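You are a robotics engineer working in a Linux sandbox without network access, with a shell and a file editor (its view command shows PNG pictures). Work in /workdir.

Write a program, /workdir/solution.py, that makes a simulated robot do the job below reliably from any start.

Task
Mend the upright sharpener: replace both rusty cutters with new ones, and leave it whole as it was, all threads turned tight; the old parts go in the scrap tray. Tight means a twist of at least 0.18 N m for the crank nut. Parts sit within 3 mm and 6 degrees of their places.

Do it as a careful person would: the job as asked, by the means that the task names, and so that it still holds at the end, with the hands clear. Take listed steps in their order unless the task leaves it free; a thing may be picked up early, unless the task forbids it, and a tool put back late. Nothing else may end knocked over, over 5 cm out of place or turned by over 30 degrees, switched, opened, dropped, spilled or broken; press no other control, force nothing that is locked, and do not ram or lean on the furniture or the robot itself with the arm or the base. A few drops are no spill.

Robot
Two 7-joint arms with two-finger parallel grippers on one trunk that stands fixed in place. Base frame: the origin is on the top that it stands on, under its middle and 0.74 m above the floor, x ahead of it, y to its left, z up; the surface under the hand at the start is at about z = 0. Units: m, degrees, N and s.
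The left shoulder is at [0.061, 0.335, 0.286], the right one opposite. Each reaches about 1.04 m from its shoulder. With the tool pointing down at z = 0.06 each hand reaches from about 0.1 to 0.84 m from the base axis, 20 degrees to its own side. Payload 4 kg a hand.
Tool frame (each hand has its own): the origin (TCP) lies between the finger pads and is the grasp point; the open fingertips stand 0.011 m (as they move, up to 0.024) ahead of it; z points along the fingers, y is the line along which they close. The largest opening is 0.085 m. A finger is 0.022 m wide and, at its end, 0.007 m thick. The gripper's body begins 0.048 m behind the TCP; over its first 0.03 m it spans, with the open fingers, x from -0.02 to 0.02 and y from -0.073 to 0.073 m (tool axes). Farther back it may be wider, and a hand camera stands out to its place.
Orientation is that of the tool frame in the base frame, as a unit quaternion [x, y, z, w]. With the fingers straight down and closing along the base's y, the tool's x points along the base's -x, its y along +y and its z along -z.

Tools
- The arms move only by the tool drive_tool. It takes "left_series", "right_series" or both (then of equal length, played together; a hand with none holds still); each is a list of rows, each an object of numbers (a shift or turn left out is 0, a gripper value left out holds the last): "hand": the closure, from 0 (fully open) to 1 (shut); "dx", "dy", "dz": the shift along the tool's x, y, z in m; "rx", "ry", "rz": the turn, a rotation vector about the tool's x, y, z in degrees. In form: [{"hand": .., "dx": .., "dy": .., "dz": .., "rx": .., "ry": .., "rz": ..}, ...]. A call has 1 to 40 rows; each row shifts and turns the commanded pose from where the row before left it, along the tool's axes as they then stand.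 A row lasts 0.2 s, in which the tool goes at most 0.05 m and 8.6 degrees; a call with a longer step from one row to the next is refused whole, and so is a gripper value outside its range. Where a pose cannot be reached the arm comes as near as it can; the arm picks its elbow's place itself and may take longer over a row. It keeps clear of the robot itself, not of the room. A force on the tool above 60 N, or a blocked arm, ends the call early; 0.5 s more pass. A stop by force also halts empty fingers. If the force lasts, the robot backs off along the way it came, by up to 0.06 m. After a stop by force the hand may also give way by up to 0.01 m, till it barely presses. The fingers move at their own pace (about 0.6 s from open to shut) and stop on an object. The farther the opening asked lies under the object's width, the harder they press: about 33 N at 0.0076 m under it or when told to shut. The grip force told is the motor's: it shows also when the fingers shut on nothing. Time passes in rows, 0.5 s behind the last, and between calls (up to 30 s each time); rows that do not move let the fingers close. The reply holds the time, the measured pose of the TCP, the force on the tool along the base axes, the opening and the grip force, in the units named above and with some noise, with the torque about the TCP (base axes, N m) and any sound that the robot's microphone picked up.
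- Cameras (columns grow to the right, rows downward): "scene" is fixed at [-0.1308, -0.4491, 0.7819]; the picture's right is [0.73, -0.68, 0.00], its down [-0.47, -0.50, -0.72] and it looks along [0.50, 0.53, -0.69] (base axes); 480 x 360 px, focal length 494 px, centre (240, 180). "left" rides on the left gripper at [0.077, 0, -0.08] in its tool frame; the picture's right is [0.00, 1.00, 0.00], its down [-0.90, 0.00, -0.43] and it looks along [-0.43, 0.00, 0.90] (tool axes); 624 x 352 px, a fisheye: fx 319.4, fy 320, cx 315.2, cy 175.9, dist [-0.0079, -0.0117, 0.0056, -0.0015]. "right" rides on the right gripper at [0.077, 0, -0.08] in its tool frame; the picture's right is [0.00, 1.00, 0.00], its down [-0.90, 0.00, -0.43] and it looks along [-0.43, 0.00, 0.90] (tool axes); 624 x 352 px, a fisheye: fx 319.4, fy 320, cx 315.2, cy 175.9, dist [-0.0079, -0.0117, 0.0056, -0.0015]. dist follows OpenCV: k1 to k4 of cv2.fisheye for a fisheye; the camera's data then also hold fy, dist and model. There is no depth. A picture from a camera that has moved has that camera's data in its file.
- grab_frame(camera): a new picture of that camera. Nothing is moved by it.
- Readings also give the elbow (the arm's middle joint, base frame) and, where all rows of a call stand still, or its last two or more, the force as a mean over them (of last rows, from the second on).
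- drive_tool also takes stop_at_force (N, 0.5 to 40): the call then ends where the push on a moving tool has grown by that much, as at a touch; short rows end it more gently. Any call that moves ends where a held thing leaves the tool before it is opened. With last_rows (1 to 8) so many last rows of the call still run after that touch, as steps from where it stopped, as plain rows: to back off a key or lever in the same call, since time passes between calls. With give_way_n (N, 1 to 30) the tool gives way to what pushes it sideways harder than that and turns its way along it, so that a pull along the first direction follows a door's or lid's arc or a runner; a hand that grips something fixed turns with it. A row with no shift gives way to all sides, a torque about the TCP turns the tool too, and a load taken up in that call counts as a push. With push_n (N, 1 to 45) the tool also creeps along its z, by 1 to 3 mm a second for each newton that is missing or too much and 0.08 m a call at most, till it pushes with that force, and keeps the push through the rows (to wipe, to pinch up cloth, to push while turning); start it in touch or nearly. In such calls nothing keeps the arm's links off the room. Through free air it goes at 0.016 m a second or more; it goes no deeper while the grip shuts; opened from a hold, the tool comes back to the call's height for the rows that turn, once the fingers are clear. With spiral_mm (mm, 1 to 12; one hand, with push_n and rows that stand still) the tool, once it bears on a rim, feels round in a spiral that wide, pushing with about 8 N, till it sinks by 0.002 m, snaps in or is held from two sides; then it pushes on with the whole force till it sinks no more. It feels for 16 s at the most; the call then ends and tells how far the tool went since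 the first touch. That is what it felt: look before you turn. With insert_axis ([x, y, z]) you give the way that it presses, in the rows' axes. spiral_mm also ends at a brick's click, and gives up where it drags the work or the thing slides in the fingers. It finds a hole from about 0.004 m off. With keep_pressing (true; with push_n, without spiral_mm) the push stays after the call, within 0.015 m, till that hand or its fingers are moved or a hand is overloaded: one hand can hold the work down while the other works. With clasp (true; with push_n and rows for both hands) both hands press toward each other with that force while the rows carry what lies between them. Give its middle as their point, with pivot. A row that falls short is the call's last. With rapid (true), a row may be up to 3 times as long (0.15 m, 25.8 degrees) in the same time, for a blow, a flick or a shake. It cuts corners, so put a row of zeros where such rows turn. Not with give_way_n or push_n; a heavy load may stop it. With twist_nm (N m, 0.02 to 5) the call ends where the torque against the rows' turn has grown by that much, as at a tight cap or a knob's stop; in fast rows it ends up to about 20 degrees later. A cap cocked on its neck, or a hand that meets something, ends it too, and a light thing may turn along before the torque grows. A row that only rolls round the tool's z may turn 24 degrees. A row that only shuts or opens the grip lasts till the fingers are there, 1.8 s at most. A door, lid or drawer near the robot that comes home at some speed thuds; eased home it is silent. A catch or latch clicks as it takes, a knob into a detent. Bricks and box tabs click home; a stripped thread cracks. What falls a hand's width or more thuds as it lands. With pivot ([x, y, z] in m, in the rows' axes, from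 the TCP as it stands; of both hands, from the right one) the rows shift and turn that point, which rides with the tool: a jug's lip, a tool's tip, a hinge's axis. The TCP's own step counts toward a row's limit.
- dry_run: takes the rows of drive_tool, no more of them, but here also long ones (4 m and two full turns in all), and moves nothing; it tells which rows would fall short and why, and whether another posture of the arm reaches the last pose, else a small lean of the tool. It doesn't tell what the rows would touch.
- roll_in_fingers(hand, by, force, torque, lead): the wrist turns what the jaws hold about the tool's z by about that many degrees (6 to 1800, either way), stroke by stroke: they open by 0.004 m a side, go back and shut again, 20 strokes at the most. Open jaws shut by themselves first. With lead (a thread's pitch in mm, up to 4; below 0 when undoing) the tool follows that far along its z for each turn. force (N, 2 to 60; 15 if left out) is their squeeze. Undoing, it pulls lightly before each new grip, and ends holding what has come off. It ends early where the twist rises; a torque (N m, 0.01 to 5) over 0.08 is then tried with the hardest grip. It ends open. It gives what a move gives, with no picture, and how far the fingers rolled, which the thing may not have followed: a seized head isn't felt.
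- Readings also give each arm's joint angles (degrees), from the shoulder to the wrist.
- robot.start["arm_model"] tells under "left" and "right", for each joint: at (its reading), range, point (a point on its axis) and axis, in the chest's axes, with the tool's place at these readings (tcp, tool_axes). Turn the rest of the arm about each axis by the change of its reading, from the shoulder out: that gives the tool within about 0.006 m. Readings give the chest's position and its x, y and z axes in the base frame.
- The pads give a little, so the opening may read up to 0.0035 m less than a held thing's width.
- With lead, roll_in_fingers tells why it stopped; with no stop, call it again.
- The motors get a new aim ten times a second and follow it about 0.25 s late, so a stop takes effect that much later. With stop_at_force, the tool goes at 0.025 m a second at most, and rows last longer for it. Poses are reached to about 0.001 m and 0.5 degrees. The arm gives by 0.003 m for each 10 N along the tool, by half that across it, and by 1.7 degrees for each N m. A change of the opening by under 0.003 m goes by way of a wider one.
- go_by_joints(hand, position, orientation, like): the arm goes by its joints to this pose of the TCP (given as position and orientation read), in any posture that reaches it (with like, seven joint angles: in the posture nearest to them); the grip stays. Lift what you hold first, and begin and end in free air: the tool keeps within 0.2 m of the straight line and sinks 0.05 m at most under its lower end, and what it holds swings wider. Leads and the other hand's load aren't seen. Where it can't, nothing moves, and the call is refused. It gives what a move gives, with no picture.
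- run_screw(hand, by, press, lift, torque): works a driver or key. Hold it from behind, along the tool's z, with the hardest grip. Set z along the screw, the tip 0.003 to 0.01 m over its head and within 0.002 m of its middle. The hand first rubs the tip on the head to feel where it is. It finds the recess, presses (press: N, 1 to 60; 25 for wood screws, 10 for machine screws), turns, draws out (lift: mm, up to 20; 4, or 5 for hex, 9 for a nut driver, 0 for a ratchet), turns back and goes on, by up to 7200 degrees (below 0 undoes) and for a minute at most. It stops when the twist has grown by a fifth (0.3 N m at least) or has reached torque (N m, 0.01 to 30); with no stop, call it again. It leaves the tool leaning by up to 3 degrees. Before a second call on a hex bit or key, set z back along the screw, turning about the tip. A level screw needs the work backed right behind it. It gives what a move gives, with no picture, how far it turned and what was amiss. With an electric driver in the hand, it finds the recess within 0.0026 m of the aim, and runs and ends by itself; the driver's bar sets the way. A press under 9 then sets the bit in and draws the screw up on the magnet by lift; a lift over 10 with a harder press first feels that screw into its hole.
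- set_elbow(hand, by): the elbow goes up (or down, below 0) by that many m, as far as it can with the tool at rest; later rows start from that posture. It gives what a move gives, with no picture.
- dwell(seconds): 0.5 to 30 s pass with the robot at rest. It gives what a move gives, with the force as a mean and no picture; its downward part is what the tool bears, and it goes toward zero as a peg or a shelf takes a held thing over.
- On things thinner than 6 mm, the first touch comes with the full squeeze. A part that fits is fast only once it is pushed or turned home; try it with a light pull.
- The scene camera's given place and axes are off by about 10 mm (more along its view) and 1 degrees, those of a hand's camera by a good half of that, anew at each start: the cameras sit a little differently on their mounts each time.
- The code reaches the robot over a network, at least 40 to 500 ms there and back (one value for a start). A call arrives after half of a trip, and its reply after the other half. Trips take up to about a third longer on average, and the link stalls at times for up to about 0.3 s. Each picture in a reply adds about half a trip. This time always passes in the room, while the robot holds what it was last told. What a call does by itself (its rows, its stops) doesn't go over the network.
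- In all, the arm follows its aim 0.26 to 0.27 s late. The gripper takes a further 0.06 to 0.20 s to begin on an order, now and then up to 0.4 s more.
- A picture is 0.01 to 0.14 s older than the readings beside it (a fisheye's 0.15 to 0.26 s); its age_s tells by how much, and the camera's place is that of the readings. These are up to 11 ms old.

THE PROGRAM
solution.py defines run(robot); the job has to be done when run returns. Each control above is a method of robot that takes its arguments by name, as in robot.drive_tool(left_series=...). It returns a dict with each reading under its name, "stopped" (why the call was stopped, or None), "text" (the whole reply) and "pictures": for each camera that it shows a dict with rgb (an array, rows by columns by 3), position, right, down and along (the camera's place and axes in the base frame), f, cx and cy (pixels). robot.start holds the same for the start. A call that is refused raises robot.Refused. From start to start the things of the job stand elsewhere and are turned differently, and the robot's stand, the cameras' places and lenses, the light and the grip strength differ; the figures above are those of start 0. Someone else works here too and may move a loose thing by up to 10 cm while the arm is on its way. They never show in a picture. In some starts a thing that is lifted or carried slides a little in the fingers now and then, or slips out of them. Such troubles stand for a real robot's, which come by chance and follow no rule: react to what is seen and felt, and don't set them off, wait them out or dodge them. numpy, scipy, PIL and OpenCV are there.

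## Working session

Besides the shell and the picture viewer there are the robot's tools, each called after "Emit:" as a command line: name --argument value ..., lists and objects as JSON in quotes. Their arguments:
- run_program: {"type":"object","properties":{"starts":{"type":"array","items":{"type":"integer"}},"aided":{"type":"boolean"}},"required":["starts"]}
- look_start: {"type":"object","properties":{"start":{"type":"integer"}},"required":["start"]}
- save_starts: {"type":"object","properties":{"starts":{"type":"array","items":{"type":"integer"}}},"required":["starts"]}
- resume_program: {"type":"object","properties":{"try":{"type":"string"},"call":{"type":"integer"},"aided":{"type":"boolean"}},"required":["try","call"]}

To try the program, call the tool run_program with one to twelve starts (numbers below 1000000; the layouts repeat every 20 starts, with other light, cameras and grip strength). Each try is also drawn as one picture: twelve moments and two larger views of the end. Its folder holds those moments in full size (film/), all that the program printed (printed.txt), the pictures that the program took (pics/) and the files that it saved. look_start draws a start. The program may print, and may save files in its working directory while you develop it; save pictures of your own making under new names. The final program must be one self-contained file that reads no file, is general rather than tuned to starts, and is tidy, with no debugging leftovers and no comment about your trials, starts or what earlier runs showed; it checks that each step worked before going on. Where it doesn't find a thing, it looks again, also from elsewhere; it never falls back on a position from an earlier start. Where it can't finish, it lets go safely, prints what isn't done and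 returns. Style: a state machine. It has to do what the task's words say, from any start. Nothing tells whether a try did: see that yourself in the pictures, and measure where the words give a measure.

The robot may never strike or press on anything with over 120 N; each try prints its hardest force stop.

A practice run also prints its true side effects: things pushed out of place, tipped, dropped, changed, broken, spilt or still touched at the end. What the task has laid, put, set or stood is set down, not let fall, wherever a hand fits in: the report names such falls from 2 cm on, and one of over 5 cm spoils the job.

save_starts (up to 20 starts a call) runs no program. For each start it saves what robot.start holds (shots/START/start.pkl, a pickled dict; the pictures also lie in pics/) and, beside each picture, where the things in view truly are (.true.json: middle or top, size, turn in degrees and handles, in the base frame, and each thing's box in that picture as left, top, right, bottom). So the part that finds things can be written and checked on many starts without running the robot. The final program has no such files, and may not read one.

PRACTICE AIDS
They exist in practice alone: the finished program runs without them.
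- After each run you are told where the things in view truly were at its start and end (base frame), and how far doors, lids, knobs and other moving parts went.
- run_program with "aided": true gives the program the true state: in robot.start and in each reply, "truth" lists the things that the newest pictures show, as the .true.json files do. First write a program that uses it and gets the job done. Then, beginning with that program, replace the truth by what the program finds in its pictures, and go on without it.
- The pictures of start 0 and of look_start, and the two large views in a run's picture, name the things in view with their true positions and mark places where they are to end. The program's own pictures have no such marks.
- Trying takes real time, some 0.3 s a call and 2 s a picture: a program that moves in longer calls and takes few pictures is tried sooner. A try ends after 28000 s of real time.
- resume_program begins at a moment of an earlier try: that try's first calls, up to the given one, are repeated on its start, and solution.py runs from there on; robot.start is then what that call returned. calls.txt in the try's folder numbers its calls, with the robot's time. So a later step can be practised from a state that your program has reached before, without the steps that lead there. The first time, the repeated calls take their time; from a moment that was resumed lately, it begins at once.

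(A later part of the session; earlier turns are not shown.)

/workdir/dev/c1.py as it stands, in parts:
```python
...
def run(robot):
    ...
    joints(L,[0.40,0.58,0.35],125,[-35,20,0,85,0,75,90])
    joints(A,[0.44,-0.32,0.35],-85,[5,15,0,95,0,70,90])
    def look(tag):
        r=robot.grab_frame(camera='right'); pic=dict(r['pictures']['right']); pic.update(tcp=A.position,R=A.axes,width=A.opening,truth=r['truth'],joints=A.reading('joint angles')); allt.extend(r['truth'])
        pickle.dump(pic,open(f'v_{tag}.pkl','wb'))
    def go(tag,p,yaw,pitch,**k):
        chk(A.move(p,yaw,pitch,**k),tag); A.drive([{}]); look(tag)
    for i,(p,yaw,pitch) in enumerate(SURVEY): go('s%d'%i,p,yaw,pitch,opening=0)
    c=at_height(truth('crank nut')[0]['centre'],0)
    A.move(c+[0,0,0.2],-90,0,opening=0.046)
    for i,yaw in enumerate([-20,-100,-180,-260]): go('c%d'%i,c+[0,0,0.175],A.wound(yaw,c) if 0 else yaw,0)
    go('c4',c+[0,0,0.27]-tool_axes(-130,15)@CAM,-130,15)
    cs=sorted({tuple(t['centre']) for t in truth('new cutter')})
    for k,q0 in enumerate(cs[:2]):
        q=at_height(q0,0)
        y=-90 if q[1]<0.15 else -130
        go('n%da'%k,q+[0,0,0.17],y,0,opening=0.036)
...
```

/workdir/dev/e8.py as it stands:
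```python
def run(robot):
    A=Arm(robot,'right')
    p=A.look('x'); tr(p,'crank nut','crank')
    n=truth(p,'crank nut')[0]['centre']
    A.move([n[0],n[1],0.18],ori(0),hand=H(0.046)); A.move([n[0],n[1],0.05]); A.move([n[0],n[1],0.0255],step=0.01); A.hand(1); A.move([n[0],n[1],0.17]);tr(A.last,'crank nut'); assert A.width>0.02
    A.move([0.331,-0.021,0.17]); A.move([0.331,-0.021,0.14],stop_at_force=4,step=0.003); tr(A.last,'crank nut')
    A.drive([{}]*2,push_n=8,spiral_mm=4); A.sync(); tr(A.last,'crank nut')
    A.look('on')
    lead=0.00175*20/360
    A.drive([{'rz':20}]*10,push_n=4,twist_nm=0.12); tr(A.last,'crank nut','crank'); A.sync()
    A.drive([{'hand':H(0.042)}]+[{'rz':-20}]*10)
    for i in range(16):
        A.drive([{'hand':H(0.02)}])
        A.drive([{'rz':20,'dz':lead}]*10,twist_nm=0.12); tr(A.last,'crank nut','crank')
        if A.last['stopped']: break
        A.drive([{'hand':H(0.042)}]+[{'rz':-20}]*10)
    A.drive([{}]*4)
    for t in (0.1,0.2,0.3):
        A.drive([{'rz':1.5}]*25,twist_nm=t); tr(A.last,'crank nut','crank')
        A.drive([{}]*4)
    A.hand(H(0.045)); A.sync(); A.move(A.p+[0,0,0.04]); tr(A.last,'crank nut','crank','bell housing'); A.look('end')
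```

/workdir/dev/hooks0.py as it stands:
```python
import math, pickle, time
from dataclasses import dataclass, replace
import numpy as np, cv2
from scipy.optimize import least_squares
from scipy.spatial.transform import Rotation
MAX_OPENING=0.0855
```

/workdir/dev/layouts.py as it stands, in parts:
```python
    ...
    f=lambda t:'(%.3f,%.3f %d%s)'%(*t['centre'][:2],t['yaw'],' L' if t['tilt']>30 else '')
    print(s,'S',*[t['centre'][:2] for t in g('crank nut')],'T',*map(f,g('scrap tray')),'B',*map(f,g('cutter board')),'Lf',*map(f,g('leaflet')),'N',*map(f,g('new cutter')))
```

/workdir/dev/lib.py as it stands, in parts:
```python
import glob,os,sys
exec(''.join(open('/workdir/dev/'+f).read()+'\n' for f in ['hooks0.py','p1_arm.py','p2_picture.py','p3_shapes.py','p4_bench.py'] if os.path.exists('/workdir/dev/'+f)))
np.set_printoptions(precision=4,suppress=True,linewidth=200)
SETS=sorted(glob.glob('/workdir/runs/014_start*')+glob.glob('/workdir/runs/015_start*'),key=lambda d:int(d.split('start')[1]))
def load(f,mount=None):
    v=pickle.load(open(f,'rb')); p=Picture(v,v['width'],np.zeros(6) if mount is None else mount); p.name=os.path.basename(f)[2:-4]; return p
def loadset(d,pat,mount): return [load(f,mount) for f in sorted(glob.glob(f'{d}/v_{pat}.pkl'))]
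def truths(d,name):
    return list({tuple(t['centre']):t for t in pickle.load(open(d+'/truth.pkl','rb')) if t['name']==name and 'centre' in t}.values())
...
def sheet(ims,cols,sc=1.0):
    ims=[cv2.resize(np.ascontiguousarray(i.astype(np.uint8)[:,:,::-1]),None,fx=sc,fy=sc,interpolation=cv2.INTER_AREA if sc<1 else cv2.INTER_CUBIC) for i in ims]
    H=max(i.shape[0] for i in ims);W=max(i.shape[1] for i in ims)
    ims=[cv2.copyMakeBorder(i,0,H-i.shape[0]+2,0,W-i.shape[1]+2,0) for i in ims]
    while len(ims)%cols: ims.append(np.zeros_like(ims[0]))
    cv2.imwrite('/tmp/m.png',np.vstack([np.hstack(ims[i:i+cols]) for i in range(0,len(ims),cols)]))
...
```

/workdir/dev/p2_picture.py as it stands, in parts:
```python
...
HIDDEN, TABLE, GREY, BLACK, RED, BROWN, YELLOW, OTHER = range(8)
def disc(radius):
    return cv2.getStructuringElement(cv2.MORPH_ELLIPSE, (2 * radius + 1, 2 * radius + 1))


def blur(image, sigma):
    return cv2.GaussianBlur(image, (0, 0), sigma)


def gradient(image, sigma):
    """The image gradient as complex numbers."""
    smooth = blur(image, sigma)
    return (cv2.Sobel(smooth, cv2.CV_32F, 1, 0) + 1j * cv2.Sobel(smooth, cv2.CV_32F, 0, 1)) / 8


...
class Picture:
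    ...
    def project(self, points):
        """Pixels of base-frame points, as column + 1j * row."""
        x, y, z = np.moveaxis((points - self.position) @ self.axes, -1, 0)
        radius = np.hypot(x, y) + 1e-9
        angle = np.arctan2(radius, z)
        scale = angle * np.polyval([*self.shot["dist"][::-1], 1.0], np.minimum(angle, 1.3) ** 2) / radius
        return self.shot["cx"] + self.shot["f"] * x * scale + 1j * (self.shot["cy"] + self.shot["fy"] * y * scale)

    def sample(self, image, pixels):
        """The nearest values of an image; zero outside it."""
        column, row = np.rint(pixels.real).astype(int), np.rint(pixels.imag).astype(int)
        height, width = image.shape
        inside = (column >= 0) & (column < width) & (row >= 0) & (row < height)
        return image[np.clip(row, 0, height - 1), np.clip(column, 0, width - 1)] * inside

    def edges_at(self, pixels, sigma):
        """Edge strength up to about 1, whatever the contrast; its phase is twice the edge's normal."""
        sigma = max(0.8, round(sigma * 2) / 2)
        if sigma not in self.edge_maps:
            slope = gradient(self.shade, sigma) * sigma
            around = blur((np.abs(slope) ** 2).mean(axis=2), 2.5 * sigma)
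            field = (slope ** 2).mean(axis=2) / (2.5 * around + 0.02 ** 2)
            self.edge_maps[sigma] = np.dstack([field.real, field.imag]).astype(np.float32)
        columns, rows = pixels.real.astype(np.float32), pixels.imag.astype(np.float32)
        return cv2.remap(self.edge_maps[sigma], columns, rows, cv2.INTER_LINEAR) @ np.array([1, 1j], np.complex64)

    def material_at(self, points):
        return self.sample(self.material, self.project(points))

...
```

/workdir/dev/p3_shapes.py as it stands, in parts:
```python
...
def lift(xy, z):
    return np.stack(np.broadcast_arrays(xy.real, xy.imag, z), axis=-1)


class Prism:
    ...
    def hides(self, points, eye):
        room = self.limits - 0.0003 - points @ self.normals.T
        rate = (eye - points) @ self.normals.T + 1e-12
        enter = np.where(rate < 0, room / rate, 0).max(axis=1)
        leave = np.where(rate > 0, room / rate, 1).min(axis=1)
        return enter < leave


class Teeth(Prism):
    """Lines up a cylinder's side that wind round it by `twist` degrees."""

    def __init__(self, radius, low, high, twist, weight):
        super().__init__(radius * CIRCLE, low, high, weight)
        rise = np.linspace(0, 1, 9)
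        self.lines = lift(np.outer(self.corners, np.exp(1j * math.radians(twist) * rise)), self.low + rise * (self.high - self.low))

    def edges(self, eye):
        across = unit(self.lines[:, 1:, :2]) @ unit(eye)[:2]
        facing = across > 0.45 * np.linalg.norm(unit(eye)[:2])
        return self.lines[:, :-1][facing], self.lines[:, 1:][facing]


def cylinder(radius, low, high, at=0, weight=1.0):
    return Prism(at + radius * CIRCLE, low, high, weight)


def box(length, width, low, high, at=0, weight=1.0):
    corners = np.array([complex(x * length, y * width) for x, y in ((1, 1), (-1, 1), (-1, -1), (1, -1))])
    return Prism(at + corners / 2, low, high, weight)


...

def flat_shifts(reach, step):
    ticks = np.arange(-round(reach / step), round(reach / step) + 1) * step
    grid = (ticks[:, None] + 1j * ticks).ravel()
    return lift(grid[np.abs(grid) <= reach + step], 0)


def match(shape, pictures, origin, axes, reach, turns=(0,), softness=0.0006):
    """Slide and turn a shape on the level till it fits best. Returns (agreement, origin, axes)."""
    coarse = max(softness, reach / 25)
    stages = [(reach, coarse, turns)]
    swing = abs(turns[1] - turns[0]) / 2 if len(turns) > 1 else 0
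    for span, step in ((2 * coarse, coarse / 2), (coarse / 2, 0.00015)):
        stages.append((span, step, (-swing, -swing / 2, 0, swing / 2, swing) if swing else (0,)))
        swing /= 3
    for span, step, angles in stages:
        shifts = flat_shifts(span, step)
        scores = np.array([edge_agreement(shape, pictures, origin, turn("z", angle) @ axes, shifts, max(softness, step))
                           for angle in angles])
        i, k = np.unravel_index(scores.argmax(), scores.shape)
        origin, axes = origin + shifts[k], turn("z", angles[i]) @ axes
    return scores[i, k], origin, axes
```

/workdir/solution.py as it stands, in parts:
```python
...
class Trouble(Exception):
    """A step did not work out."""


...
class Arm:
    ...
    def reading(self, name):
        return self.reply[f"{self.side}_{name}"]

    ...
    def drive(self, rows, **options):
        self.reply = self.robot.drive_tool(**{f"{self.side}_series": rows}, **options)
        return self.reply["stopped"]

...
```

View /workdir/start0/pics/000_scene.png

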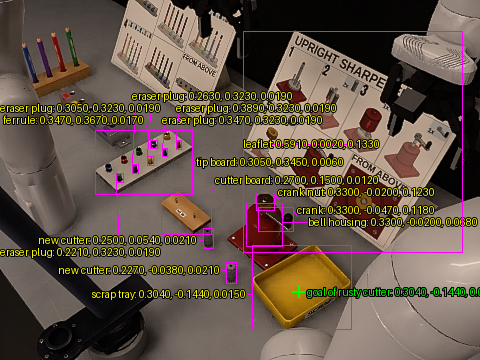

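```bash
cd /workdir/dev; cat > /tmp/v.py <<'E'
exec(open('/workdir/dev/lib.py').read())
M=pickle.load(open('mounts.pkl','rb'))
d='/workdir/runs/015_start12'
P=loadset(d,'s*',M[d][0])
sheet([255*(p.rgb/255)**0.75 for p in P],3,0.75)
E
python3 /tmp/v.py
```

```text
(no output)
```

View /tmp/m.png

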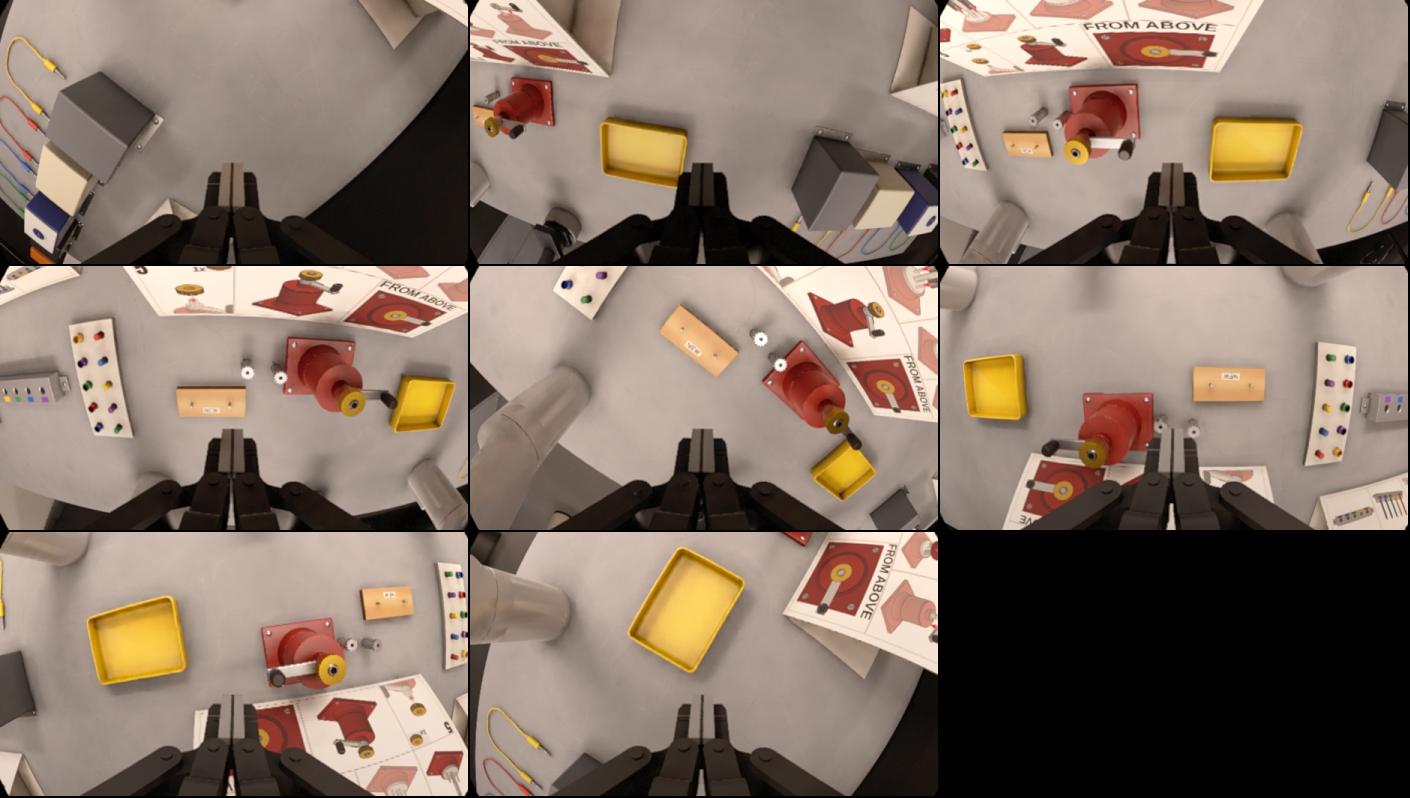

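```bash
cd /workdir/dev; cat kin.py | head -50; python3 - <<'E'
import pickle
s=pickle.load(open('/workdir/shots/0/start.pkl','rb'))
print(s.keys()); m=s['arm_model']['right']
for k,v in m.items(): print(k,v)
E
cat base.py | head -80; cat e6.py | head -60
```

```text
exec(open('base.py').read())
S=np.array([0.061,-0.335,0.286])
def unit(v): return v/np.linalg.norm(v)
def joints(p,R,sw=0):
    W=np.array(p)-0.3096*R[:,2]; d=np.linalg.norm(W-S); u=(W-S)/d
    a=(0.421**2-0.314**2+d*d)/(2*d); h2=0.421**2-a*a
    if h2<0: return None
    up=unit(np.array([0,0,1.])-u[2]*u); side=np.cross(up,u)
    E=S+a*u+math.sqrt(h2)*(up*math.cos(math.radians(sw))+side*math.sin(math.radians(sw)))
    f=(W-E)/0.314; g=(E-S)/0.421
    j4=math.degrees(math.acos(f@g)); j6=math.degrees(math.acos(f@R[:,2])); j7=-math.degrees(math.atan2(f@R[:,1],f@R[:,0]))
    lean=math.degrees(math.asin(g[:2]@unit(u[:2])))
    return np.round([lean,j4,j6,j7]),np.round(E,3)
if __name__=='__main__':
    print(joints([0.3286,-0.0366,0.1695],ori(90)),'true 22.1,107.4,50.9,-143.4 [0.1862,-0.2371,0.6745]')
    CAM=np.array([0.077,0,-0.08])
    for cam,yaw,pitch in [((0.30,-0.25,0.32),-40,20),((0.33,-0.13,0.34),-75,5),((0.27,-0.05,0.35),-10,15),((0.23,0.10,0.35),0,15),((0.28,0.22,0.34),-30,15)]:
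        R=ori(yaw,pitch); p=cam-R@CAM; print(np.round(p,3),joints(p,R))
    for p in [(0.28,-0.12,0.17),(0.33,-0.17,0.17),(0.28,-0.12,0.09),(0.18,-0.097,0.05),(0.18,-0.097,0.17),(0.309,0.266,0.05),(0.309,0.266,0.17)]: print(p,joints(p,ori(-90)))
dict_keys(['stopped', 'text', 'clock', 'left_position', 'left_orientation', 'left_contact_force', 'left_wrist_torque', 'left_grip_width', 'left_gripper_force', 'left_joint angles', 'left_elbow', 'right_position', 'right_orientation', 'right_contact_force', 'right_wrist_torque', 'right_grip_width', 'right_gripper_force', 'right_joint angles', 'right_elbow', 'chest position', 'chest axes', 'pictures', 'arm_model'])
at [-49.33, 21.06, -87.7, 90.03, 21.06, 89.06, 141.41]
range [[-175.0, 175.0], [-126.0, 126.0], [-175.0, 175.0], [2.0, 145.0], [-175.0, 175.0], [-117.0, 117.0], [-175.0, 175.0]]
point [[0.06, -0.33, -0.1283], [0.0559, -0.3335, 0.0], [0.1003, -0.395, 0.1964], [0.1459, -0.4476, 0.395], [0.3053, -0.3131, 0.3942], [0.388, -0.247, 0.3926], [0.3882, -0.2468, 0.2252]]
axis [[0.0, 0.0, 1.0], [0.7585, 0.6517, 0.0], [-0.2341, 0.2725, -0.9332], [-0.5772, 0.7334, 0.359], [-0.7822, -0.6229, 0.0148], [-0.6229, 0.7823, -0.0003], [-0.0015, -0.0008, 1.0]]
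slides [False, False, False, False, False, False, False]
tcp [0.3884, -0.2466, 0.0831]
tool_axes [[-1.0, 0.001, -0.0015], [0.001, 1.0, 0.0008], [0.0015, 0.0008, -1.0]]
import math, pickle, time
import numpy as np, cv2
from scipy.spatial.transform import Rotation as Rot

DOWN = np.array([[-1.,0,0],[0,1,0],[0,0,-1]])
def Rz(a): return Rot.from_euler('z',a,degrees=True).as_matrix()
def Ry(a): return Rot.from_euler('y',a,degrees=True).as_matrix()
def Rx(a): return Rot.from_euler('x',a,degrees=True).as_matrix()
def ori(yaw=0, pitch=0, roll=0):
    # yaw about base z, pitch about tool y (positive: camera looks more straight down)
    return Rz(yaw) @ DOWN @ Ry(pitch) @ Rx(roll)

class Arm:
    def __init__(s, robot, side):
        s.r=robot; s.side=side; s.last=robot.start; s.sync(); s.n=0
    def sync(s):
        s.p=np.array(s.last[s.side+'_position'],float); s.R=Rot.from_quat(s.last[s.side+'_orientation']).as_matrix()
    @property
    def pos(s): return np.array(s.last[s.side+'_position'],float)
    @property
    def rot(s): return Rot.from_quat(s.last[s.side+'_orientation']).as_matrix()
    @property
    def width(s): return s.last[s.side+'_grip_width']
    @property
    def force(s): return np.array(s.last[s.side+'_contact_force'])
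    def rows(s,p,R,step=0.04,turn=8.0,p0=None,R0=None):
        p0=s.p if p0 is None else p0; R0=s.R if R0 is None else R0
        rv=Rot.from_matrix(R0.T@R).as_rotvec(); d=np.asarray(p)-p0
        n=max(1,math.ceil(np.linalg.norm(d)/step-1e-6),math.ceil(np.degrees(np.linalg.norm(rv))/turn-1e-6))
        out=[]
        for i in range(n):
            Ri=R0@Rot.from_rotvec(rv*i/n).as_matrix(); t=Ri.T@d/n; w=np.degrees(rv/n)
            out.append(dict(dx=t[0],dy=t[1],dz=t[2],rx=w[0],ry=w[1],rz=w[2]))
        return [{k:float(v) for k,v in r.items()} for r in out]
    def drive(s,rows,**kw):
        t=time.time()
        s.last=s.r.drive_tool(**{s.side+'_series':rows},**kw); s.show('%dr %s'%(len(rows),list(kw.values()) or ''))
        e=' | '.join(x for x in extra(s.last).split(' | ') if 'joints allow' not in x and not x.startswith('stopped'))
        if e: print('   >>',e)
        return s.last
    def show(s,tag=''):
        l=s.last;k=s.side
        print(f"[{l['clock']:.1f}] {tag}",l[k+'_position'],'ypr',np.round(Rot.from_matrix(s.rot@DOWN.T).as_euler('ZYX',degrees=True),1),'F',l[k+'_contact_force'],'T',l[k+'_wrist_torque'],'w',l[k+'_grip_width'],l[k+'_gripper_force'],(l['stopped'] or '')[:70], l.get('sound') or '')
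    def move(s,p,R=None,hand=None,step=0.04,turn=8.0,**kw):
        R=s.R if R is None else R
        rows=s.rows(p,R,step,turn)
        if hand is not None: rows[0]['hand']=hand
        while rows:
            s.drive(rows[:40],**kw); rows=rows[40:]
            if s.last['stopped']: break
        if s.last['stopped'] or 'push_n' in kw or 'give_way_n' in kw: s.sync()
        else:
            s.p=np.array(p,float); s.R=R
            if np.linalg.norm(s.pos-s.p)>0.005: print('   SHORT',extra(s.last)); s.sync(); raise RuntimeError('short')
        return s.last
    def hand(s,h): return s.drive([{'hand':h}])
    def call(s,name,**kw):
        t=time.time()
        s.last=getattr(s.r,name)(**kw); s.show(name+str(kw)+' %.1fs'%(time.time()-t)); print('   >>',extra(s.last)); s.sync(); return s.last
    def look(s,tag,cam=None):
        cam=cam or s.side
        r=s.r.grab_frame(camera=cam); pic=dict(r['pictures'][cam]); pic['tcp']=s.pos; pic['R']=s.rot; pic['width']=s.width; pic['truth']=r.get('truth')
        s.n+=1
        pickle.dump(pic,open(f'v_{tag}.pkl','wb'))
        return pic
def extra(l):
    return ' | '.join(x for x in l['text'].split('\n') if not x.startswith(('left_','right_','chest','clock')))
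def truth(r,name):
    t=r['truth']
    if isinstance(t,dict): t=t['things']
    return [x for x in t if x['name']==name and 'centre' in x]
def H(w): return float(np.clip(1-w/0.0855,0,1))
def tr(r,*names):
    t=r['truth']
    if isinstance(t,dict): t=t['things']
    print('   T:',[(x['name'],x['centre'],x['yaw'],x['tilt'],x['foot_top_z']) for x in t if x['name'] in names and 'centre' in x])
def settle(A,p,R=None,tol=0.0003):
    R=A.R if R is None else R
    p=np.array(p,float)
    for i in range(3):
def run(robot):
    A=Arm(robot,'right')
    for k,(sy,yaw) in enumerate([(1,-90),(-1,-270)]):
        y=-0.02+sy*0.0175
        A.move([0.33,y,0.17],ori(-90),hand=H(0.032))
        if k: A.move([0.33,y,0.17],ori(-180)); A.move([0.33,y,0.17],ori(yaw)); print(A.last['right_joint angles'],A.last['right_elbow'])
        A.move([0.33,y,0.12]); settle(A,[0.33,y,0.12])
        A.move([0.33,y,0.09],step=0.02,stop_at_force=6); A.hand(1); A.look('old%d'%k)
        A.move([0.33,y,0.135],step=0.01,stop_at_force=15); tr(A.last,'rusty cutter'); A.look('old_up%d'%k)
        A.move([0.33,y,0.20]); 
        if k: A.move([0.33,y-0.05,0.2],ori(-180))
        A.move([0.304+sy*0.03,-0.144,0.20],ori(0 if k==0 else -90)); A.move([0.304+sy*0.03,-0.144,0.20],ori(0)); A.move([0.304+sy*0.03,-0.144,0.07]); A.move([0.304+sy*0.03,-0.144,0.04],step=0.005,stop_at_force=3)
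        A.hand(H(0.035)); tr(A.last,'rusty cutter'); A.move(A.p+[0,0,0.13])
    A.move([0.33,-0.02,0.16],ori(0)); p=A.look('in0')
    A.move([0.33+0.06,-0.02,0.15],ori(0,25)); A.look('in_top')
    A.move([0.33,-0.02,0.16],ori(0))
    A.move([0.33-0.035,-0.02,0.10],ori(0,-30)); A.look('in_side')
    A.move([0.30,-0.02,0.18],ori(0))
    A.move([0.25,0.054,0.18],ori(0)); A.move([0.25,0.054,0.08],ori(0)); settle(A,[0.25,0.054,0.08])
    A.move([0.25,0.054,0.05],step=0.02,stop_at_force=4); A.hand(1); A.move([0.25,0.054,0.19]); A.look('new_held'); tr(A.last,'new cutter')
    A.move([0.33,-0.0025,0.19],ori(-90)); A.move([0.33,-0.0025,0.135]); settle(A,[0.33,-0.0025,0.135]); A.look('new_over'); tr(A.last,'new cutter')
    A.move([0.33,-0.0025,0.085],step=0.005,stop_at_force=4); tr(A.last,'new cutter'); A.look('new_in')
```

```bash
cd /workdir/dev; cp p3_shapes.py old_p3.py; cp p4_bench.py old_p4.py; cp p1_arm.py old_p1.py
cat > p1_arm.py <<'E'
# ---------------------------------------------------------------- geometry

UP = np.array([0.0, 0.0, 1.0])
TOOL_DOWN = np.diag([-1.0, 1.0, -1.0])


def turn(axis, degrees):
    return Rotation.from_euler(axis, degrees, degrees=True).as_matrix()


def tool_axes(yaw, pitch=0.0):
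    """Fingers down, the camera behind the heading `yaw`; `pitch` leans the wrist toward that heading."""
    return turn("z", yaw) @ TOOL_DOWN @ turn("y", pitch)


def heading(yaw):
    return np.array([math.cos(math.radians(yaw)), math.sin(math.radians(yaw)), 0.0])


def bearing(v):
    return math.degrees(math.atan2(v[1], v[0]))


def wrap(angle, period=360.0):
    return (angle + period / 2) % period - period / 2


def unit(v):
    return v / (np.linalg.norm(v, axis=-1, keepdims=True) + 1e-12)


def at_height(p, z):
    return np.array([p[0], p[1], z], float)


def flat_distance(a, b):
    return float(np.hypot(a[0] - b[0], a[1] - b[1]))


@dataclass
class Pose:
    position: np.ndarray
    yaw: float
    pitch: float = 0.0

    @property
    def axes(self):
        return tool_axes(self.yaw, self.pitch)

    def raised(self, by):
        return replace(self, position=self.position + by * UP)

    def lifted_to(self, z):
        return replace(self, position=at_height(self.position, z))

    def toward(self, goal, step, swing):
        """Even steps from here to the goal, none longer than `step` metres and `swing` degrees."""
        first, last = (np.r_[pose.position, pose.yaw, pose.pitch] for pose in (self, goal))
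        count = max(np.linalg.norm((last - first)[:3]) / step, np.hypot(*(last - first)[3:]) / swing)
        return [Pose(row[:3], *row[3:]) for row in np.linspace(first, last, max(1, math.ceil(count - 1e-6)) + 1)[1:]]


class Trouble(Exception):
    """A step did not work out."""


# ---------------------------------------------------------------- the arm

MAX_OPENING = 0.0855
UPPER_ARM, FOREARM, WRIST_TO_TCP = 0.421, 0.314, 0.310
GIVE = np.array([0.00015, 0.00015, 0.0003])     # metres for each newton


def closure(opening):
    return float(np.clip(1 - opening / MAX_OPENING, 0, 1))


class Arm:
    """One arm. Rows start from the commanded pose, so it keeps an estimate of that: `aim`."""

    def __init__(self, robot, side):
        self.robot, self.side, self.reply = robot, side, robot.start
        self.shoulder = np.array(robot.start["chest position"]) + robot.start["arm_model"][side]["point"][1]
        self.adopt_reading()

    def reading(self, name):
        return self.reply[f"{self.side}_{name}"]

    @property
    def position(self):
        return np.array(self.reading("position"), float)

    @property
    def axes(self):
        return Rotation.from_quat(self.reading("orientation")).as_matrix()

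    @property
    def force(self):
        return np.array(self.reading("contact_force"), float)

    @property
    def opening(self):
        return self.reading("grip_width")

    def adopt_reading(self):
        axes = self.axes
        pose = Pose(self.position - GIVE * self.force, bearing(axes[:, 1]) - 90, math.degrees(math.asin(axes[2, 0])))
        self.aim, self.aim_axes, self.doubt = self.wound(pose), axes, 0.002 ** 2

    def wound(self, pose):
        """The same pose, its yaw changed by whole turns to the one that the last joint can hold."""
        middle = bearing(pose.position - WRIST_TO_TCP * pose.axes[:, 2] - self.shoulder) - 180
        return replace(pose, yaw=middle + wrap(pose.yaw - middle))

    def strain(self, positions, axes):
        """How awkward these poses are with the elbow on top: 0 at ease, 1 close to a joint's limit."""
        wrist = positions - WRIST_TO_TCP * axes[:, 2] - self.shoulder
        span = np.linalg.norm(wrist, axis=-1, keepdims=True)
        along = (UPPER_ARM ** 2 - FOREARM ** 2 + span ** 2) / (2 * span)
        aside = np.sqrt(np.maximum(UPPER_ARM ** 2 - along ** 2, 0))
        elbow = along * unit(wrist) + aside * unit(UP - wrist[..., 2:] * wrist / span ** 2)
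        x, y, z = np.moveaxis(unit(wrist - elbow) @ axes, -1, 0)
        measures = ((span[..., 0], 0.62, 0.71), (span[..., 0], 0.33, 0.265),
                    ((elbow[..., :2] * unit(wrist[..., :2])).sum(axis=-1), 0.08, 0.01),
                    (np.degrees(np.arccos(z)), 90, 110), (np.degrees(np.abs(np.arctan2(y, x))), 100, 150))
        return np.max([np.maximum((value - easy) / (limit - easy), 0) for value, easy, limit in measures], axis=0)

    def drive(self, rows, **options):
        """Returns why the rows were cut short, or None."""
        self.reply = self.robot.drive_tool(**{f"{self.side}_series": rows}, **options)
        return self.reply["stopped"]

    def rows_through(self, waypoints, step, swing):
        rows, last, axes = [], self.aim, self.aim_axes
        for goal in waypoints:
            for pose in last.toward(goal, step, swing):
                shift = axes.T @ (pose.position - last.position)
                twist = Rotation.from_matrix(axes.T @ pose.axes).as_rotvec(degrees=True)
                pieces = max(1, math.ceil(np.linalg.norm(twist) / 8.55))
                rows += [dict(zip(("dx", "dy", "dz", "rx", "ry", "rz"), map(float, np.r_[shift, twist] / pieces)))] * pieces
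                last, axes = pose, pose.axes
        return rows

    def move(self, *waypoints, opening=None, step=0.04, swing=8.0, **options):
        """Go through the poses. Returns why it was stopped, or None on arrival."""
        rows = self.rows_through(waypoints, step, swing)
        if opening is not None:
            rows[0] = dict(rows[0], hand=closure(opening))
        stopped = None
        while rows and not stopped:
            stopped, rows = self.drive(rows[:40], **options), rows[40:]
        return self.arrive(waypoints[-1], stopped, 0.0006 if step <= 0.005 or "stop_at_force" in options else 0.003)

    def arrive(self, goal, stopped, scatter):
        """Weigh the reading, which scatters that much, against the pose that was asked for."""
        miss = self.position - GIVE * self.force - goal.position
        skew = Rotation.from_matrix(goal.axes.T @ self.axes).as_rotvec()
        if stopped or np.linalg.norm(miss) > 0.008 or np.linalg.norm(skew) > 0.06:
            self.adopt_reading()
            return stopped or "out of reach"
        gain = self.doubt / (self.doubt + scatter ** 2)
        self.aim = replace(goal, position=goal.position + gain * miss)
        self.aim_axes = goal.axes @ Rotation.from_rotvec(gain * skew).as_matrix()
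        self.doubt = (1 - gain) * self.doubt + 0.0002 ** 2
        return None

    def roll(self, degrees, rise=0.0, swing=20.0, **options):
        """Turn the upright tool anticlockwise, seen from above, while it rises."""
        count = math.ceil(abs(degrees) / swing)
        stopped = self.drive([{"rz": -degrees / count, "dz": -rise / count}] * count, **options)
        return self.arrive(replace(self.aim.raised(rise), yaw=self.aim.yaw + degrees), stopped, 0.003)

    def go_by_joints(self, pose, like):
        self.reply = self.robot.go_by_joints(hand=self.side, position=list(map(float, pose.position)), like=like,
                                             orientation=list(map(float, Rotation.from_matrix(pose.axes).as_quat())))
        self.adopt_reading()

    def set_opening(self, opening):
        self.drive([{"hand": closure(opening)}])
        return self.opening
E
cat > hooks0.py <<'E'
import math, pickle, time
from dataclasses import dataclass, replace
from functools import cached_property, partial
import numpy as np, cv2
from scipy.optimize import least_squares
from scipy.spatial.transform import Rotation
E
python3 - <<'E'
import re
s=open('p3_shapes.py').read()
a=s.index('class Teeth'); b=s.index('def cylinder')
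s=s[:a]+s[b:]
a=s.index('def flat_shifts')
s=s[:a]+'''def flat_shifts(reach, step):
    ticks = np.arange(-round(reach / step), round(reach / step) + 1) * step
    grid = (ticks[:, None] + 1j * ticks).ravel()
    return lift(grid[np.abs(grid) <= reach + step], 0)


def match(agreement, origin, axes, reach, turns=(0,), softness=0.0006):
    """Slide and turn a pose on the level till `agreement` is highest. Returns (that value, origin, axes)."""
    coarse = max(softness, reach / 25)
    stages = [(reach, coarse, turns)]
    swing = abs(turns[1] - turns[0]) / 2 if len(turns) > 1 else 0
    for span, step in ((2 * coarse, coarse / 2), (coarse / 2, 0.00015)):
        stages.append((span, step, (-swing, -swing / 2, 0, swing / 2, swing) if swing else (0,)))
        swing /= 3
    for span, step, angles in stages:
        shifts = flat_shifts(span, step)
        scores = np.array([agreement(origin, turn("z", angle) @ axes, shifts, max(softness, step)) for angle in angles])
        i, k = np.unravel_index(scores.argmax(), scores.shape)
        origin, axes = origin + shifts[k], turn("z", angles[i]) @ axes
    return scores[i, k], origin, axes
'''
open('p3_shapes.py','w').write(s)
s=open('p2_picture.py').read()
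s=s.replace('''    def edges_at(self''','''    def interpolate(self, image, pixels):
        return cv2.remap(image, pixels.real.astype(np.float32), pixels.imag.astype(np.float32), cv2.INTER_LINEAR)

    def edges_at(self''')
s=s.replace('''        columns, rows = pixels.real.astype(np.float32), pixels.imag.astype(np.float32)
        return cv2.remap(self.edge_maps[sigma], columns, rows, cv2.INTER_LINEAR) @ np.array([1, 1j], np.complex64)
''','''        return self.interpolate(self.edge_maps[sigma], pixels) @ np.array([1, 1j], np.complex64)

    @cached_property
    def steel(self):
        """Near 1 on grey surfaces with a fine pattern, such as a new cutter's teeth."""
        grey = self.shade.mean(axis=2)
        pattern = np.minimum(np.abs(blur(grey, 0.6) - blur(grey, 1.3)) / 0.03, 1)
        coloured = cv2.dilate(((self.material > BLACK) | ~self.visible).astype(np.uint8), disc(2))
        return blur(pattern * (1 - coloured), 1.2)

    @cached_property
    def rust(self):
        return blur(np.isin(self.material, (RED, BROWN, BLACK)).astype(np.float32), 1.2)

    @cached_property
    def redness(self):
        red, green, _ = cv2.split(blur(self.rgb, 0.7))
        return (red - green) / (red + green + 30)
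''')
open('p2_picture.py','w').write(s)
E
python3 - <<'E'
import pickle,numpy as np
for s in (0,1,5,9,13):
    st=pickle.load(open(f'/workdir/shots/{s}/start.pkl','rb')); m=st['arm_model']['right']; print(st['chest position'],m['point'][:2],st['arm_model']['left']['point'][:2])
E
```

```text
[0.0002, -0.0, 0.2859] [[0.06, -0.33, -0.1283], [0.0559, -0.3335, 0.0]] [[0.06, 0.33, -0.1283], [0.0614, 0.3352, 0.0]]
[0.0, -0.0001, 0.2859] [[0.06, -0.33, -0.1283], [0.0645, -0.327, 0.0]] [[0.06, 0.33, -0.1283], [0.062, 0.335, 0.0]]
[-0.0, -0.0002, 0.2859] [[0.06, -0.33, -0.1283], [0.0586, -0.3352, 0.0]] [[0.06, 0.33, -0.1283], [0.0612, 0.3352, 0.0]]
[-0.0002, 0.0, 0.286] [[0.06, -0.33, -0.1283], [0.062, -0.335, 0.0]] [[0.06, 0.33, -0.1283], [0.0626, 0.3347, 0.0]]
[0.0001, 0.0, 0.2858] [[0.06, -0.33, -0.1283], [0.0571, -0.3345, 0.0]] [[0.06, 0.33, -0.1283], [0.0584, 0.3351, 0.0]]
```

```bash
cd /workdir/dev
cat > p4_bench.py <<'E'
# ---------------------------------------------------------------- the things of the job

LEVEL = np.eye(3)
ON_ITS_SIDE = turn("y", 90)
TRAY_FLOOR = 0.004
SPINDLE_TOP = 0.131
PIN_OFFSET = 0.0175
SCREWS = np.array([(x * 0.0461, y * 0.0362, 0.011) for x in (1, -1) for y in (1, -1)])


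@dataclass(eq=False)
class Kind:
    """A sort of thing. Its shape lies about the middle of its main body, z along the bore."""
    name: str
    shape: list
    materials: tuple
    radius: float
    height: float
    period: float = 0           # degrees after which it looks the same when upright; 0 if round
    softness: float = 0.0006    # of its edges
    surface: str = ""           # the map of a Picture that shows it when it lies on its side
    seat: float = 0.0           # height of its middle in the sharpener
    grip: float = 0.0           # the TCP's height over its middle
    opening: float = 0.0        # of the fingers that come for it


CUTTER_SHAPE = [cylinder(8.3, -21, 21), cylinder(2.7, 21, 21, weight=2)]
NEW_CUTTER = Kind("new cutter", CUTTER_SHAPE, (GREY, BLACK), 0.0087, 0.042, softness=0.001, surface="steel",
                  seat=0.061, grip=0.029, opening=0.034)
RUSTY_CUTTER = replace(NEW_CUTTER, name="rusty cutter", materials=(RED, BROWN, BLACK), surface="rust")
NUT = Kind("crank nut", [cylinder(15.7, -7.5, 7.5), cylinder(6, 7.5, 7.5, weight=2)], (YELLOW, BROWN), 0.0157, 0.015,
           seat=0.1235, grip=0.018, opening=0.046)
CRANK = Kind("crank", [cylinder(11.5, -7, 7), cylinder(6, 7, 7), box(56, 12, -3, 0, at=36), cylinder(7.6, 0, 23.5, at=58)],
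             (GREY, BLACK), 0.0115, 0.014, period=360, seat=0.109, grip=0.0185, opening=0.042)
BELL = Kind("bell housing", [cylinder(33, -34, 23), cylinder(11.5, 23, 34), cylinder(6, 34, 34)], (RED,), 0.033, 0.068,
            seat=0.068, grip=0.027, opening=MAX_OPENING)
TRAY = Kind("scrap tray", [box(148, 108, -14, 14)], (YELLOW, BROWN), 0.054, 0.028, period=180, softness=0.0015)
BOARD = Kind("cutter board", [box(110, 50, -6, 6), cylinder(2, 6, 18, at=25), cylinder(2, 6, 18, at=-25)],
             (BROWN, YELLOW), 0.025, 0.012, period=180, softness=0.001)
STAND = Kind("sharpener", [box(110, 90, 2, 11), cylinder(33, 11, 40, weight=0.3), cylinder(6, 40, 131, weight=0.3)],
             (RED,), 0.045, 0.0, period=180, softness=0.0012)


def rests(kind):
    """The ways in which such a thing may be found: (axes, height of its middle, period of its looks)."""
    floors = {NEW_CUTTER: (0.0, BOARD.height), RUSTY_CUTTER: (0.0, TRAY_FLOOR)}.get(kind, (0.0,))
    ways = [(LEVEL, floor + kind.height / 2, kind.period) for floor in floors]
    return ways + [(ON_ITS_SIDE, kind.radius, 180)] * bool(kind.surface)


def body_agreement(kind, pictures, origin, axes, shifts, _softness):
    """How much more of its surface the pictures show on a lying cutter than just around it."""
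    along, across = np.meshgrid(np.linspace(-1, 1, 21), np.linspace(-1, 1, 9))
    rim = (np.abs(along) == 1) | (np.abs(across) == 1)
    total = np.zeros(len(shifts))
    for picture in pictures:
        sideways = unit(np.cross(axes[:, 2], picture.position - origin))
        for margin, sign in ((-0.001, 1.0), (0.004, -1.0)):
            points = (origin + np.outer(along[rim] * (kind.height / 2 + margin), axes[:, 2])
                      + np.outer(across[rim] * (kind.radius + margin), sideways))
            pixels = picture.project(points + shifts[:, None])
            total += sign * picture.interpolate(getattr(picture, kind.surface), pixels).mean(axis=1)
    return total / max(len(pictures), 1)


@dataclass(eq=False)
class Thing:
    kind: Kind
    middle: np.ndarray
    axes: np.ndarray
    score: float = 1.0

    @property
    def upright(self):
        return self.axes[2, 2] > 0.9

    @property
    def yaw(self):
        """Where its x axis points, or its top end if it lies."""
        return bearing(self.axes[:, 0 if self.upright else 2])

    def place(self, points):
        return self.middle + points @ self.axes.T

    def solids(self):
        return [self.place(prism.vertices) for prism in self.kind.shape if prism.high > prism.low]

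    def fill(self, pictures):
        """The share of its body that the pictures show in its own material."""
        points = np.vstack([0.7 * solid + 0.3 * solid.mean(axis=0) for solid in self.solids()])
        seen = np.array([picture.material_at(points) for picture in pictures])
        return np.isin(seen, self.kind.materials).sum() / max(np.sum(seen != HIDDEN), len(points) / 2)

    def fitted(self, pictures, reach, swing=0):
        """The same thing where the pictures show it best, within `reach` and `swing` of here."""
        turns = np.linspace(-swing, swing, 5) if swing and (self.kind.period or not self.upright) else (0,)
        agreement = (partial(edge_agreement, self.kind.shape, pictures) if self.upright
                     else partial(body_agreement, self.kind, pictures))
        score, middle, axes = match(agreement, self.middle, self.axes, reach, turns, self.kind.softness)
        thing = Thing(self.kind, middle, axes)
        thing.score = score * thing.fill(pictures)
        return thing


def best_views(pictures, point, count):
    """The pictures that show the point, the nearest first."""
    showing = [picture for picture in pictures if picture.material_at(point) != HIDDEN]
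    return sorted(showing, key=lambda picture: np.linalg.norm(picture.position - point))[:count]


def slant(cutter, pictures, end):
    """How far the lines on one end (+1 or -1) of a lying cutter slant: flutes do, gear teeth don't."""
    along, across = np.meshgrid(end * 0.016 + np.arange(-12, 13) * 0.0004, np.arange(-18, 19) * 0.0004)
    axis = cutter.axes[:, 2]
    offsets = np.dstack([along, across, np.sqrt(0.008 ** 2 - across ** 2)]) @ np.array([axis, np.cross(UP, axis), UP])
    values = []
    for picture in pictures:
        slope = gradient(picture.interpolate(picture.shade.mean(axis=2), picture.project(cutter.middle + offsets)), 1.2)[:, 6:-6]
        values.append((slope ** 2).imag.sum() / ((np.abs(slope) ** 2).sum() + 1e-9))
    return float(np.median(values))


# ---------------------------------------------------------------- a plan of the bench

CELL = 0.003
PLAN_CORNER = np.array([-0.06, -0.72])
PLAN = lift(np.add.outer(np.arange(270), 1j * np.arange(420)) * CELL + complex(*PLAN_CORNER), 0)
WORK_AREA = (np.abs(PLAN[..., 0] - 0.34) < 0.24) & (np.abs(PLAN[..., 1] + 0.085) < 0.465)


def cells(points):
    return np.rint((points[..., :2] - PLAN_CORNER) / CELL).astype(np.int32)


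def heights_of(things):
    """The plan with the height of each thing over its footprint."""
    heights = np.zeros(PLAN.shape[:2], np.float32)
    for solid in (solid for thing in things for solid in thing.solids()):
        layer = np.zeros_like(heights)
        cv2.fillConvexPoly(layer, cv2.convexHull(cells(solid)[:, ::-1].copy()), float(solid[:, 2].max()))
        np.maximum(heights, layer, out=heights)
    return heights


def likely_cells(pictures, materials, height):
    """For each cell, how well the views agree that one of the materials is there at that height."""
    seen = np.array([picture.material_at(PLAN + height * UP) for picture in pictures])
    votes = np.isin(seen, materials).sum(axis=0) - 2.0 * (seen == TABLE).sum(axis=0)
    return np.clip(votes / np.maximum((seen != HIDDEN).sum(axis=0), 3), 0, 1).astype(np.float32)


def stencil(kind, axes):
    """A filter that answers to the thing's footprint with something else around it."""
    footprint = heights_of([Thing(kind, PLAN[45, 45] + UP, axes)])[:91, :91] > 0
    inner, near, far = (cv2.dilate(footprint.astype(np.float32), disc(radius)) for radius in (0, 2, 5))
    return inner / inner.sum() - 0.8 * (far - near) / (far - near).sum()


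def guesses(kind, rest, likely, weight, count):
    """Things of this kind where the likely cells have their footprint, the likeliest first."""
    axes, height, period = rest
    poses = [turn("z", yaw) @ axes for yaw in range(0, period or 1, 15)]
    answers = np.array([cv2.filter2D(likely, -1, stencil(kind, pose)) * weight for pose in poses])
    for _ in range(count):
        pose, i, k = np.unravel_index(answers.argmax(), answers.shape)
        if answers[pose, i, k] < 0.15:
            return
        answers[:, np.linalg.norm(PLAN - PLAN[i, k], axis=2) < 2 * kind.radius] = 0
        yield Thing(kind, PLAN[i, k] + height * UP, poses[pose])


def search(kind, pictures, area, count):
    """Up to `count` things of this kind that the pictures show in the area."""
    found = []
    for rest in rests(kind):
        axes, height, _ = rest
        likely = likely_cells(pictures, kind.materials, height + 0.2 * kind.height * axes[2, 2])
        found += [guess.fitted(best_views(pictures, guess.middle, 5), 0.004 + kind.radius / 5, 10)
                  for guess in guesses(kind, rest, likely, area, 2 + 3 * count)]
    chosen = []
    for thing in sorted(found, key=lambda thing: -thing.score):
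        if thing.score > CONVINCING and all(flat_distance(thing.middle, other.middle) > 1.9 * kind.radius for other in chosen):
            chosen.append(thing)
    return chosen[:count]


CONVINCING = 0.3


def sharpener_guesses(pictures):
    """Red plates with something red high over their middle."""
    tall = blur(likely_cells(pictures, STAND.materials, BELL.seat), 4)
    return guesses(STAND, rests(STAND)[0], likely_cells(pictures, STAND.materials, SCREWS[0, 2]), WORK_AREA * tall, 3)


def clutter(pictures, things):
    """Guessed heights of all else that keeps the table from being seen; the wider, the higher."""
    seen = np.array([picture.material_at(PLAN) for picture in pictures])
    bare = (seen == TABLE).sum(axis=0) >= np.maximum(0.25 * (seen != HIDDEN).sum(axis=0), 1)
    known = cv2.dilate((heights_of(things) > 0).astype(np.uint8), disc(4)) > 0
    covered = cv2.morphologyEx((~bare & ~known).astype(np.uint8), cv2.MORPH_OPEN, disc(2))
    return covered * np.minimum(0.03 + 2 * CELL * cv2.distanceTransform(covered, cv2.DIST_L2, 5), 0.27)


class Room:
    """For each height, how far each cell is from the nearest thing that reaches up to it."""
    STOREY = 0.004

    def __init__(self, heights):
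        self.gaps = CELL * np.array([cv2.distanceTransform((heights <= z).astype(np.uint8), cv2.DIST_L2, 3).clip(0, 99)
                                     for z in np.arange(0, 0.3, self.STOREY)])

    def clearance(self, points):
        """The least gap of each set of points."""
        index = np.concatenate([(points[..., 2:] / self.STOREY).astype(np.int32) - 1, cells(points)], axis=-1)
        return self.gaps[tuple(np.moveaxis(index.clip(0, np.array(self.gaps.shape) - 1), -1, 0))].min(axis=-1)


# ---------------------------------------------------------------- the camera's mount, from the sharpener

NUT_TOP = [cylinder(15.7, 116, 131, weight=0.5), cylinder(6, 131, 131, weight=2)]
LANDMARKS = np.vstack([SCREWS, SPINDLE_TOP * UP, SCREWS.mean(axis=0)])
SPINDLE_MARK, PLATE_MARK = 4, 5
HEAD = [cylinder(36, 0, 94), cylinder(19, 94, 134), box(62, 24, 100, 136, at=40), box(62, 24, 100, 136, at=-40)]


def screw_pixel(picture, point):
    """The middle of the bright screw head near this point of the red plate, or None."""
    pixel = picture.project(point)
    radius = abs(picture.project(point + 0.0036 * picture.axes[:, 0]) - pixel)
    ticks = np.linspace(-1.8, 1.8, 19)
    patch = ticks[:, None] + 1j * ticks
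    ring = (np.abs(patch) > 1.35) & (np.abs(patch) < 1.7)
    for _ in range(6):
        redness = picture.interpolate(picture.redness, pixel + radius * patch)
        around = np.median(redness[ring])
        contrast = around - redness[np.abs(patch) < 1.2].min()
        if contrast < 0.08:
            return None
        weight = np.clip(((around - redness) / contrast - 0.25) / 0.35, 0, 1) * (np.abs(patch) < 1.5)
        pixel += radius * (weight * patch).sum() / weight.sum()
    return pixel if weight[ring].mean() < 0.08 and picture.sample(picture.visible, pixel) else None


def sightings(picture, stand, rough):
    """The landmarks that the picture shows, as (number, pixel)."""
    shapes = [(NUT_TOP, SPINDLE_MARK)] + [(STAND.shape[:1], PLATE_MARK)] * rough
    for shape, mark in shapes:
        score, origin, _ = match(partial(edge_agreement, shape, [picture]), stand.middle, stand.axes,
                                 0.022 if rough else 0.003, softness=0.0012 if rough else 0.0006)
        if score > 0.22:
            yield mark, picture.project(origin + LANDMARKS[mark])
    eye = stand.axes.T @ (picture.position - stand.middle)
    for mark, screw in enumerate([] if rough else SCREWS):
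        pixel = None if any(part.hides(screw[None], eye)[0] for part in HEAD) else screw_pixel(picture, stand.place(screw))
        if pixel is not None:
            yield mark, pixel


def calibrate(pictures, mount, guess):
    """Fit the mount and the sharpener's pose to its landmarks. Returns the sharpener, or None."""
    def stand_at(values):
        return Thing(STAND, at_height(values[6:], 0), turn("z", math.degrees(values[8])))

    def misses(values):
        mount[:] = values[:6]
        points = stand_at(values).place(LANDMARKS)
        errors = np.array([picture.project(points[mark]) - pixel for picture, mark, pixel in seen])
        return np.r_[errors.real, errors.imag, (values - first) * 5]

    near = [picture for picture in pictures if flat_distance(picture.position, guess.middle) < 0.22]
    values = first = np.r_[np.zeros(6), guess.middle[:2], math.radians(guess.yaw)]
    mount[:] = 0
    for rough in (True, False, False):
        seen = [(picture, *mark) for picture in near for mark in sightings(picture, stand_at(values), rough)]
        if len(seen) < 6:
            break
        values = least_squares(misses, values, loss="soft_l1" if rough else "cauchy", f_scale=0.5, x_scale=0.001).x
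        if rough:
            mount[:] = values[:6]
            values[8] = math.radians(stand_at(values).fitted(near, 0.002, 10).yaw)
        errors = np.hypot(*misses(values)[:-9].reshape(2, -1))
    else:
        if np.sum(errors < 1.0) >= 14:
            return stand_at(values)
    mount[:] = 0
    return None
E
cat > /tmp/t1.py <<'E'
exec(open('/workdir/dev/lib.py').read())
M=pickle.load(open('mounts.pkl','rb'))
ims=[]
for d in SETS:
    t0=time.time()
    m=np.zeros(6); S=loadset(d,'s*',m); C=loadset(d,'c*',m); c=np.array(truths(d,'crank nut')[0]['centre'])
    t1=time.time(); G=list(sharpener_guesses(S)); t2=time.time()
    st=calibrate(S+C,m,G[0]); t3=time.time()
    print(d[-7:],[(np.round((g.middle-c)[:2]*1000),g.yaw) for g in G],np.round((st.middle-c)[:2]*1000,1),round(st.yaw,2),np.round((m-M[d][0])*1000,1),np.round([t1-t0,t2-t1,t3-t2],1))
E
python3 /tmp/t1.py
```

```text
_start0 [(array([ 0., -1.]), 89.99999999999999), (array([ 225., -118.]), 0.0)] [0.2 0. ] 89.84 [ 0.1  0.2 -0.   1.4 -0.5 -0.1] [0.9 0.4 1.7]
_start1 [(array([0., 2.]), 89.99999999999999), (array([ 165., -169.]), 89.99999999999999), (array([165.,   5.]), 59.99999999999999)] [0.4 0.1] 89.83 [ 0.1  0.2 -0.1  1.1 -0.3 -0.1] [0.9 0.3 1.3]
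_start6 [(array([-1., -1.]), 89.99999999999999), (array([ 242., -214.]), 0.0), (array([ 242., -124.]), 0.0)] [-0.8  0.2] 89.93 [-0.   0.3 -0.2  1.5  0.5 -1.6] [0.9 0.3 1.3]
_start8 [(array([ 0., -1.]), 89.99999999999999), (array([ 129., -274.]), 89.99999999999999), (array([ 123., -109.]), 59.99999999999999)] [-0.6 -0.4] 89.94 [ 0.   0.4 -0.   1.7 -0.   0. ] [1.  0.3 1.6]
_start9 [(array([2., 1.]), 89.99999999999999), (array([ 167., -254.]), 89.99999999999999)] [-0.1  0.3] 90.01 [-0.  -0.1 -0.2 -0.3  0.2 -0.6] [1.  0.3 1.3]
start10 [(array([3., 4.]), 89.99999999999999), (array([ 216., -227.]), 0.0), (array([198., -59.]), 59.99999999999999)] [-1.2 -0.3] 89.98 [-0.   0.2 -0.   1.2  0.   0.2] [0.9 0.3 1.5]
start11 [(array([5., 1.]), 89.99999999999999), (array([209., -53.]), 89.99999999999999), (array([173., 121.]), 59.99999999999999)] [-0.3  0.5] 90.04 [-0.3  0.1 -0.1  0.5  1.2  0.3] [0.9 0.3 1.5]
start12 [(array([0., 0.]), 89.99999999999999), (array([117., -78.]), 89.99999999999999), (array([111.,  57.]), 119.99999999999999)] [-1.1 -0.2] 89.92 [-0.   0.4 -0.2  1.6  0.1  0.1] [0.9 0.3 1.7]
start14 [(array([ 3., -1.]), 89.99999999999999), (array([174.,  56.]), 59.99999999999999), (array([ 249., -103.]), 15.000000000000002)] [-0.6  0.2] 90.08 [-0.2  0.4  0.3  2.1  0.3  0.3] [0.9 0.3 1.5]
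start15 [(array([0., 2.]), 89.99999999999999), (array([ 234., -136.]), 105.00000000000001), (array([195.,   8.]), 59.99999999999999)] [-0.5 -0.2] 89.93 [ 0.1  0.4 -0.   1.6 -0.5 -0.4] [0.9 0.3 1.7]
start17 [(array([0., 2.]), 89.99999999999999), (array([168., -91.]), 45.00000000000001), (array([ 156., -259.]), 105.00000000000001)] [0.6 0.3] 90.03 [-0.1  0.3 -0.   1.6  0.5 -0.3] [0.9 0.3 1.5]
start19 [(array([3., 3.]), 89.99999999999999), (array([ 246., -126.]), 45.00000000000001), (array([ 243., -216.]), 89.99999999999999)] [-0.4 -0.3] 89.86 [-0.   0.  -0.   0.5  0.1  0.2] [0.9 0.3 1.8]
```

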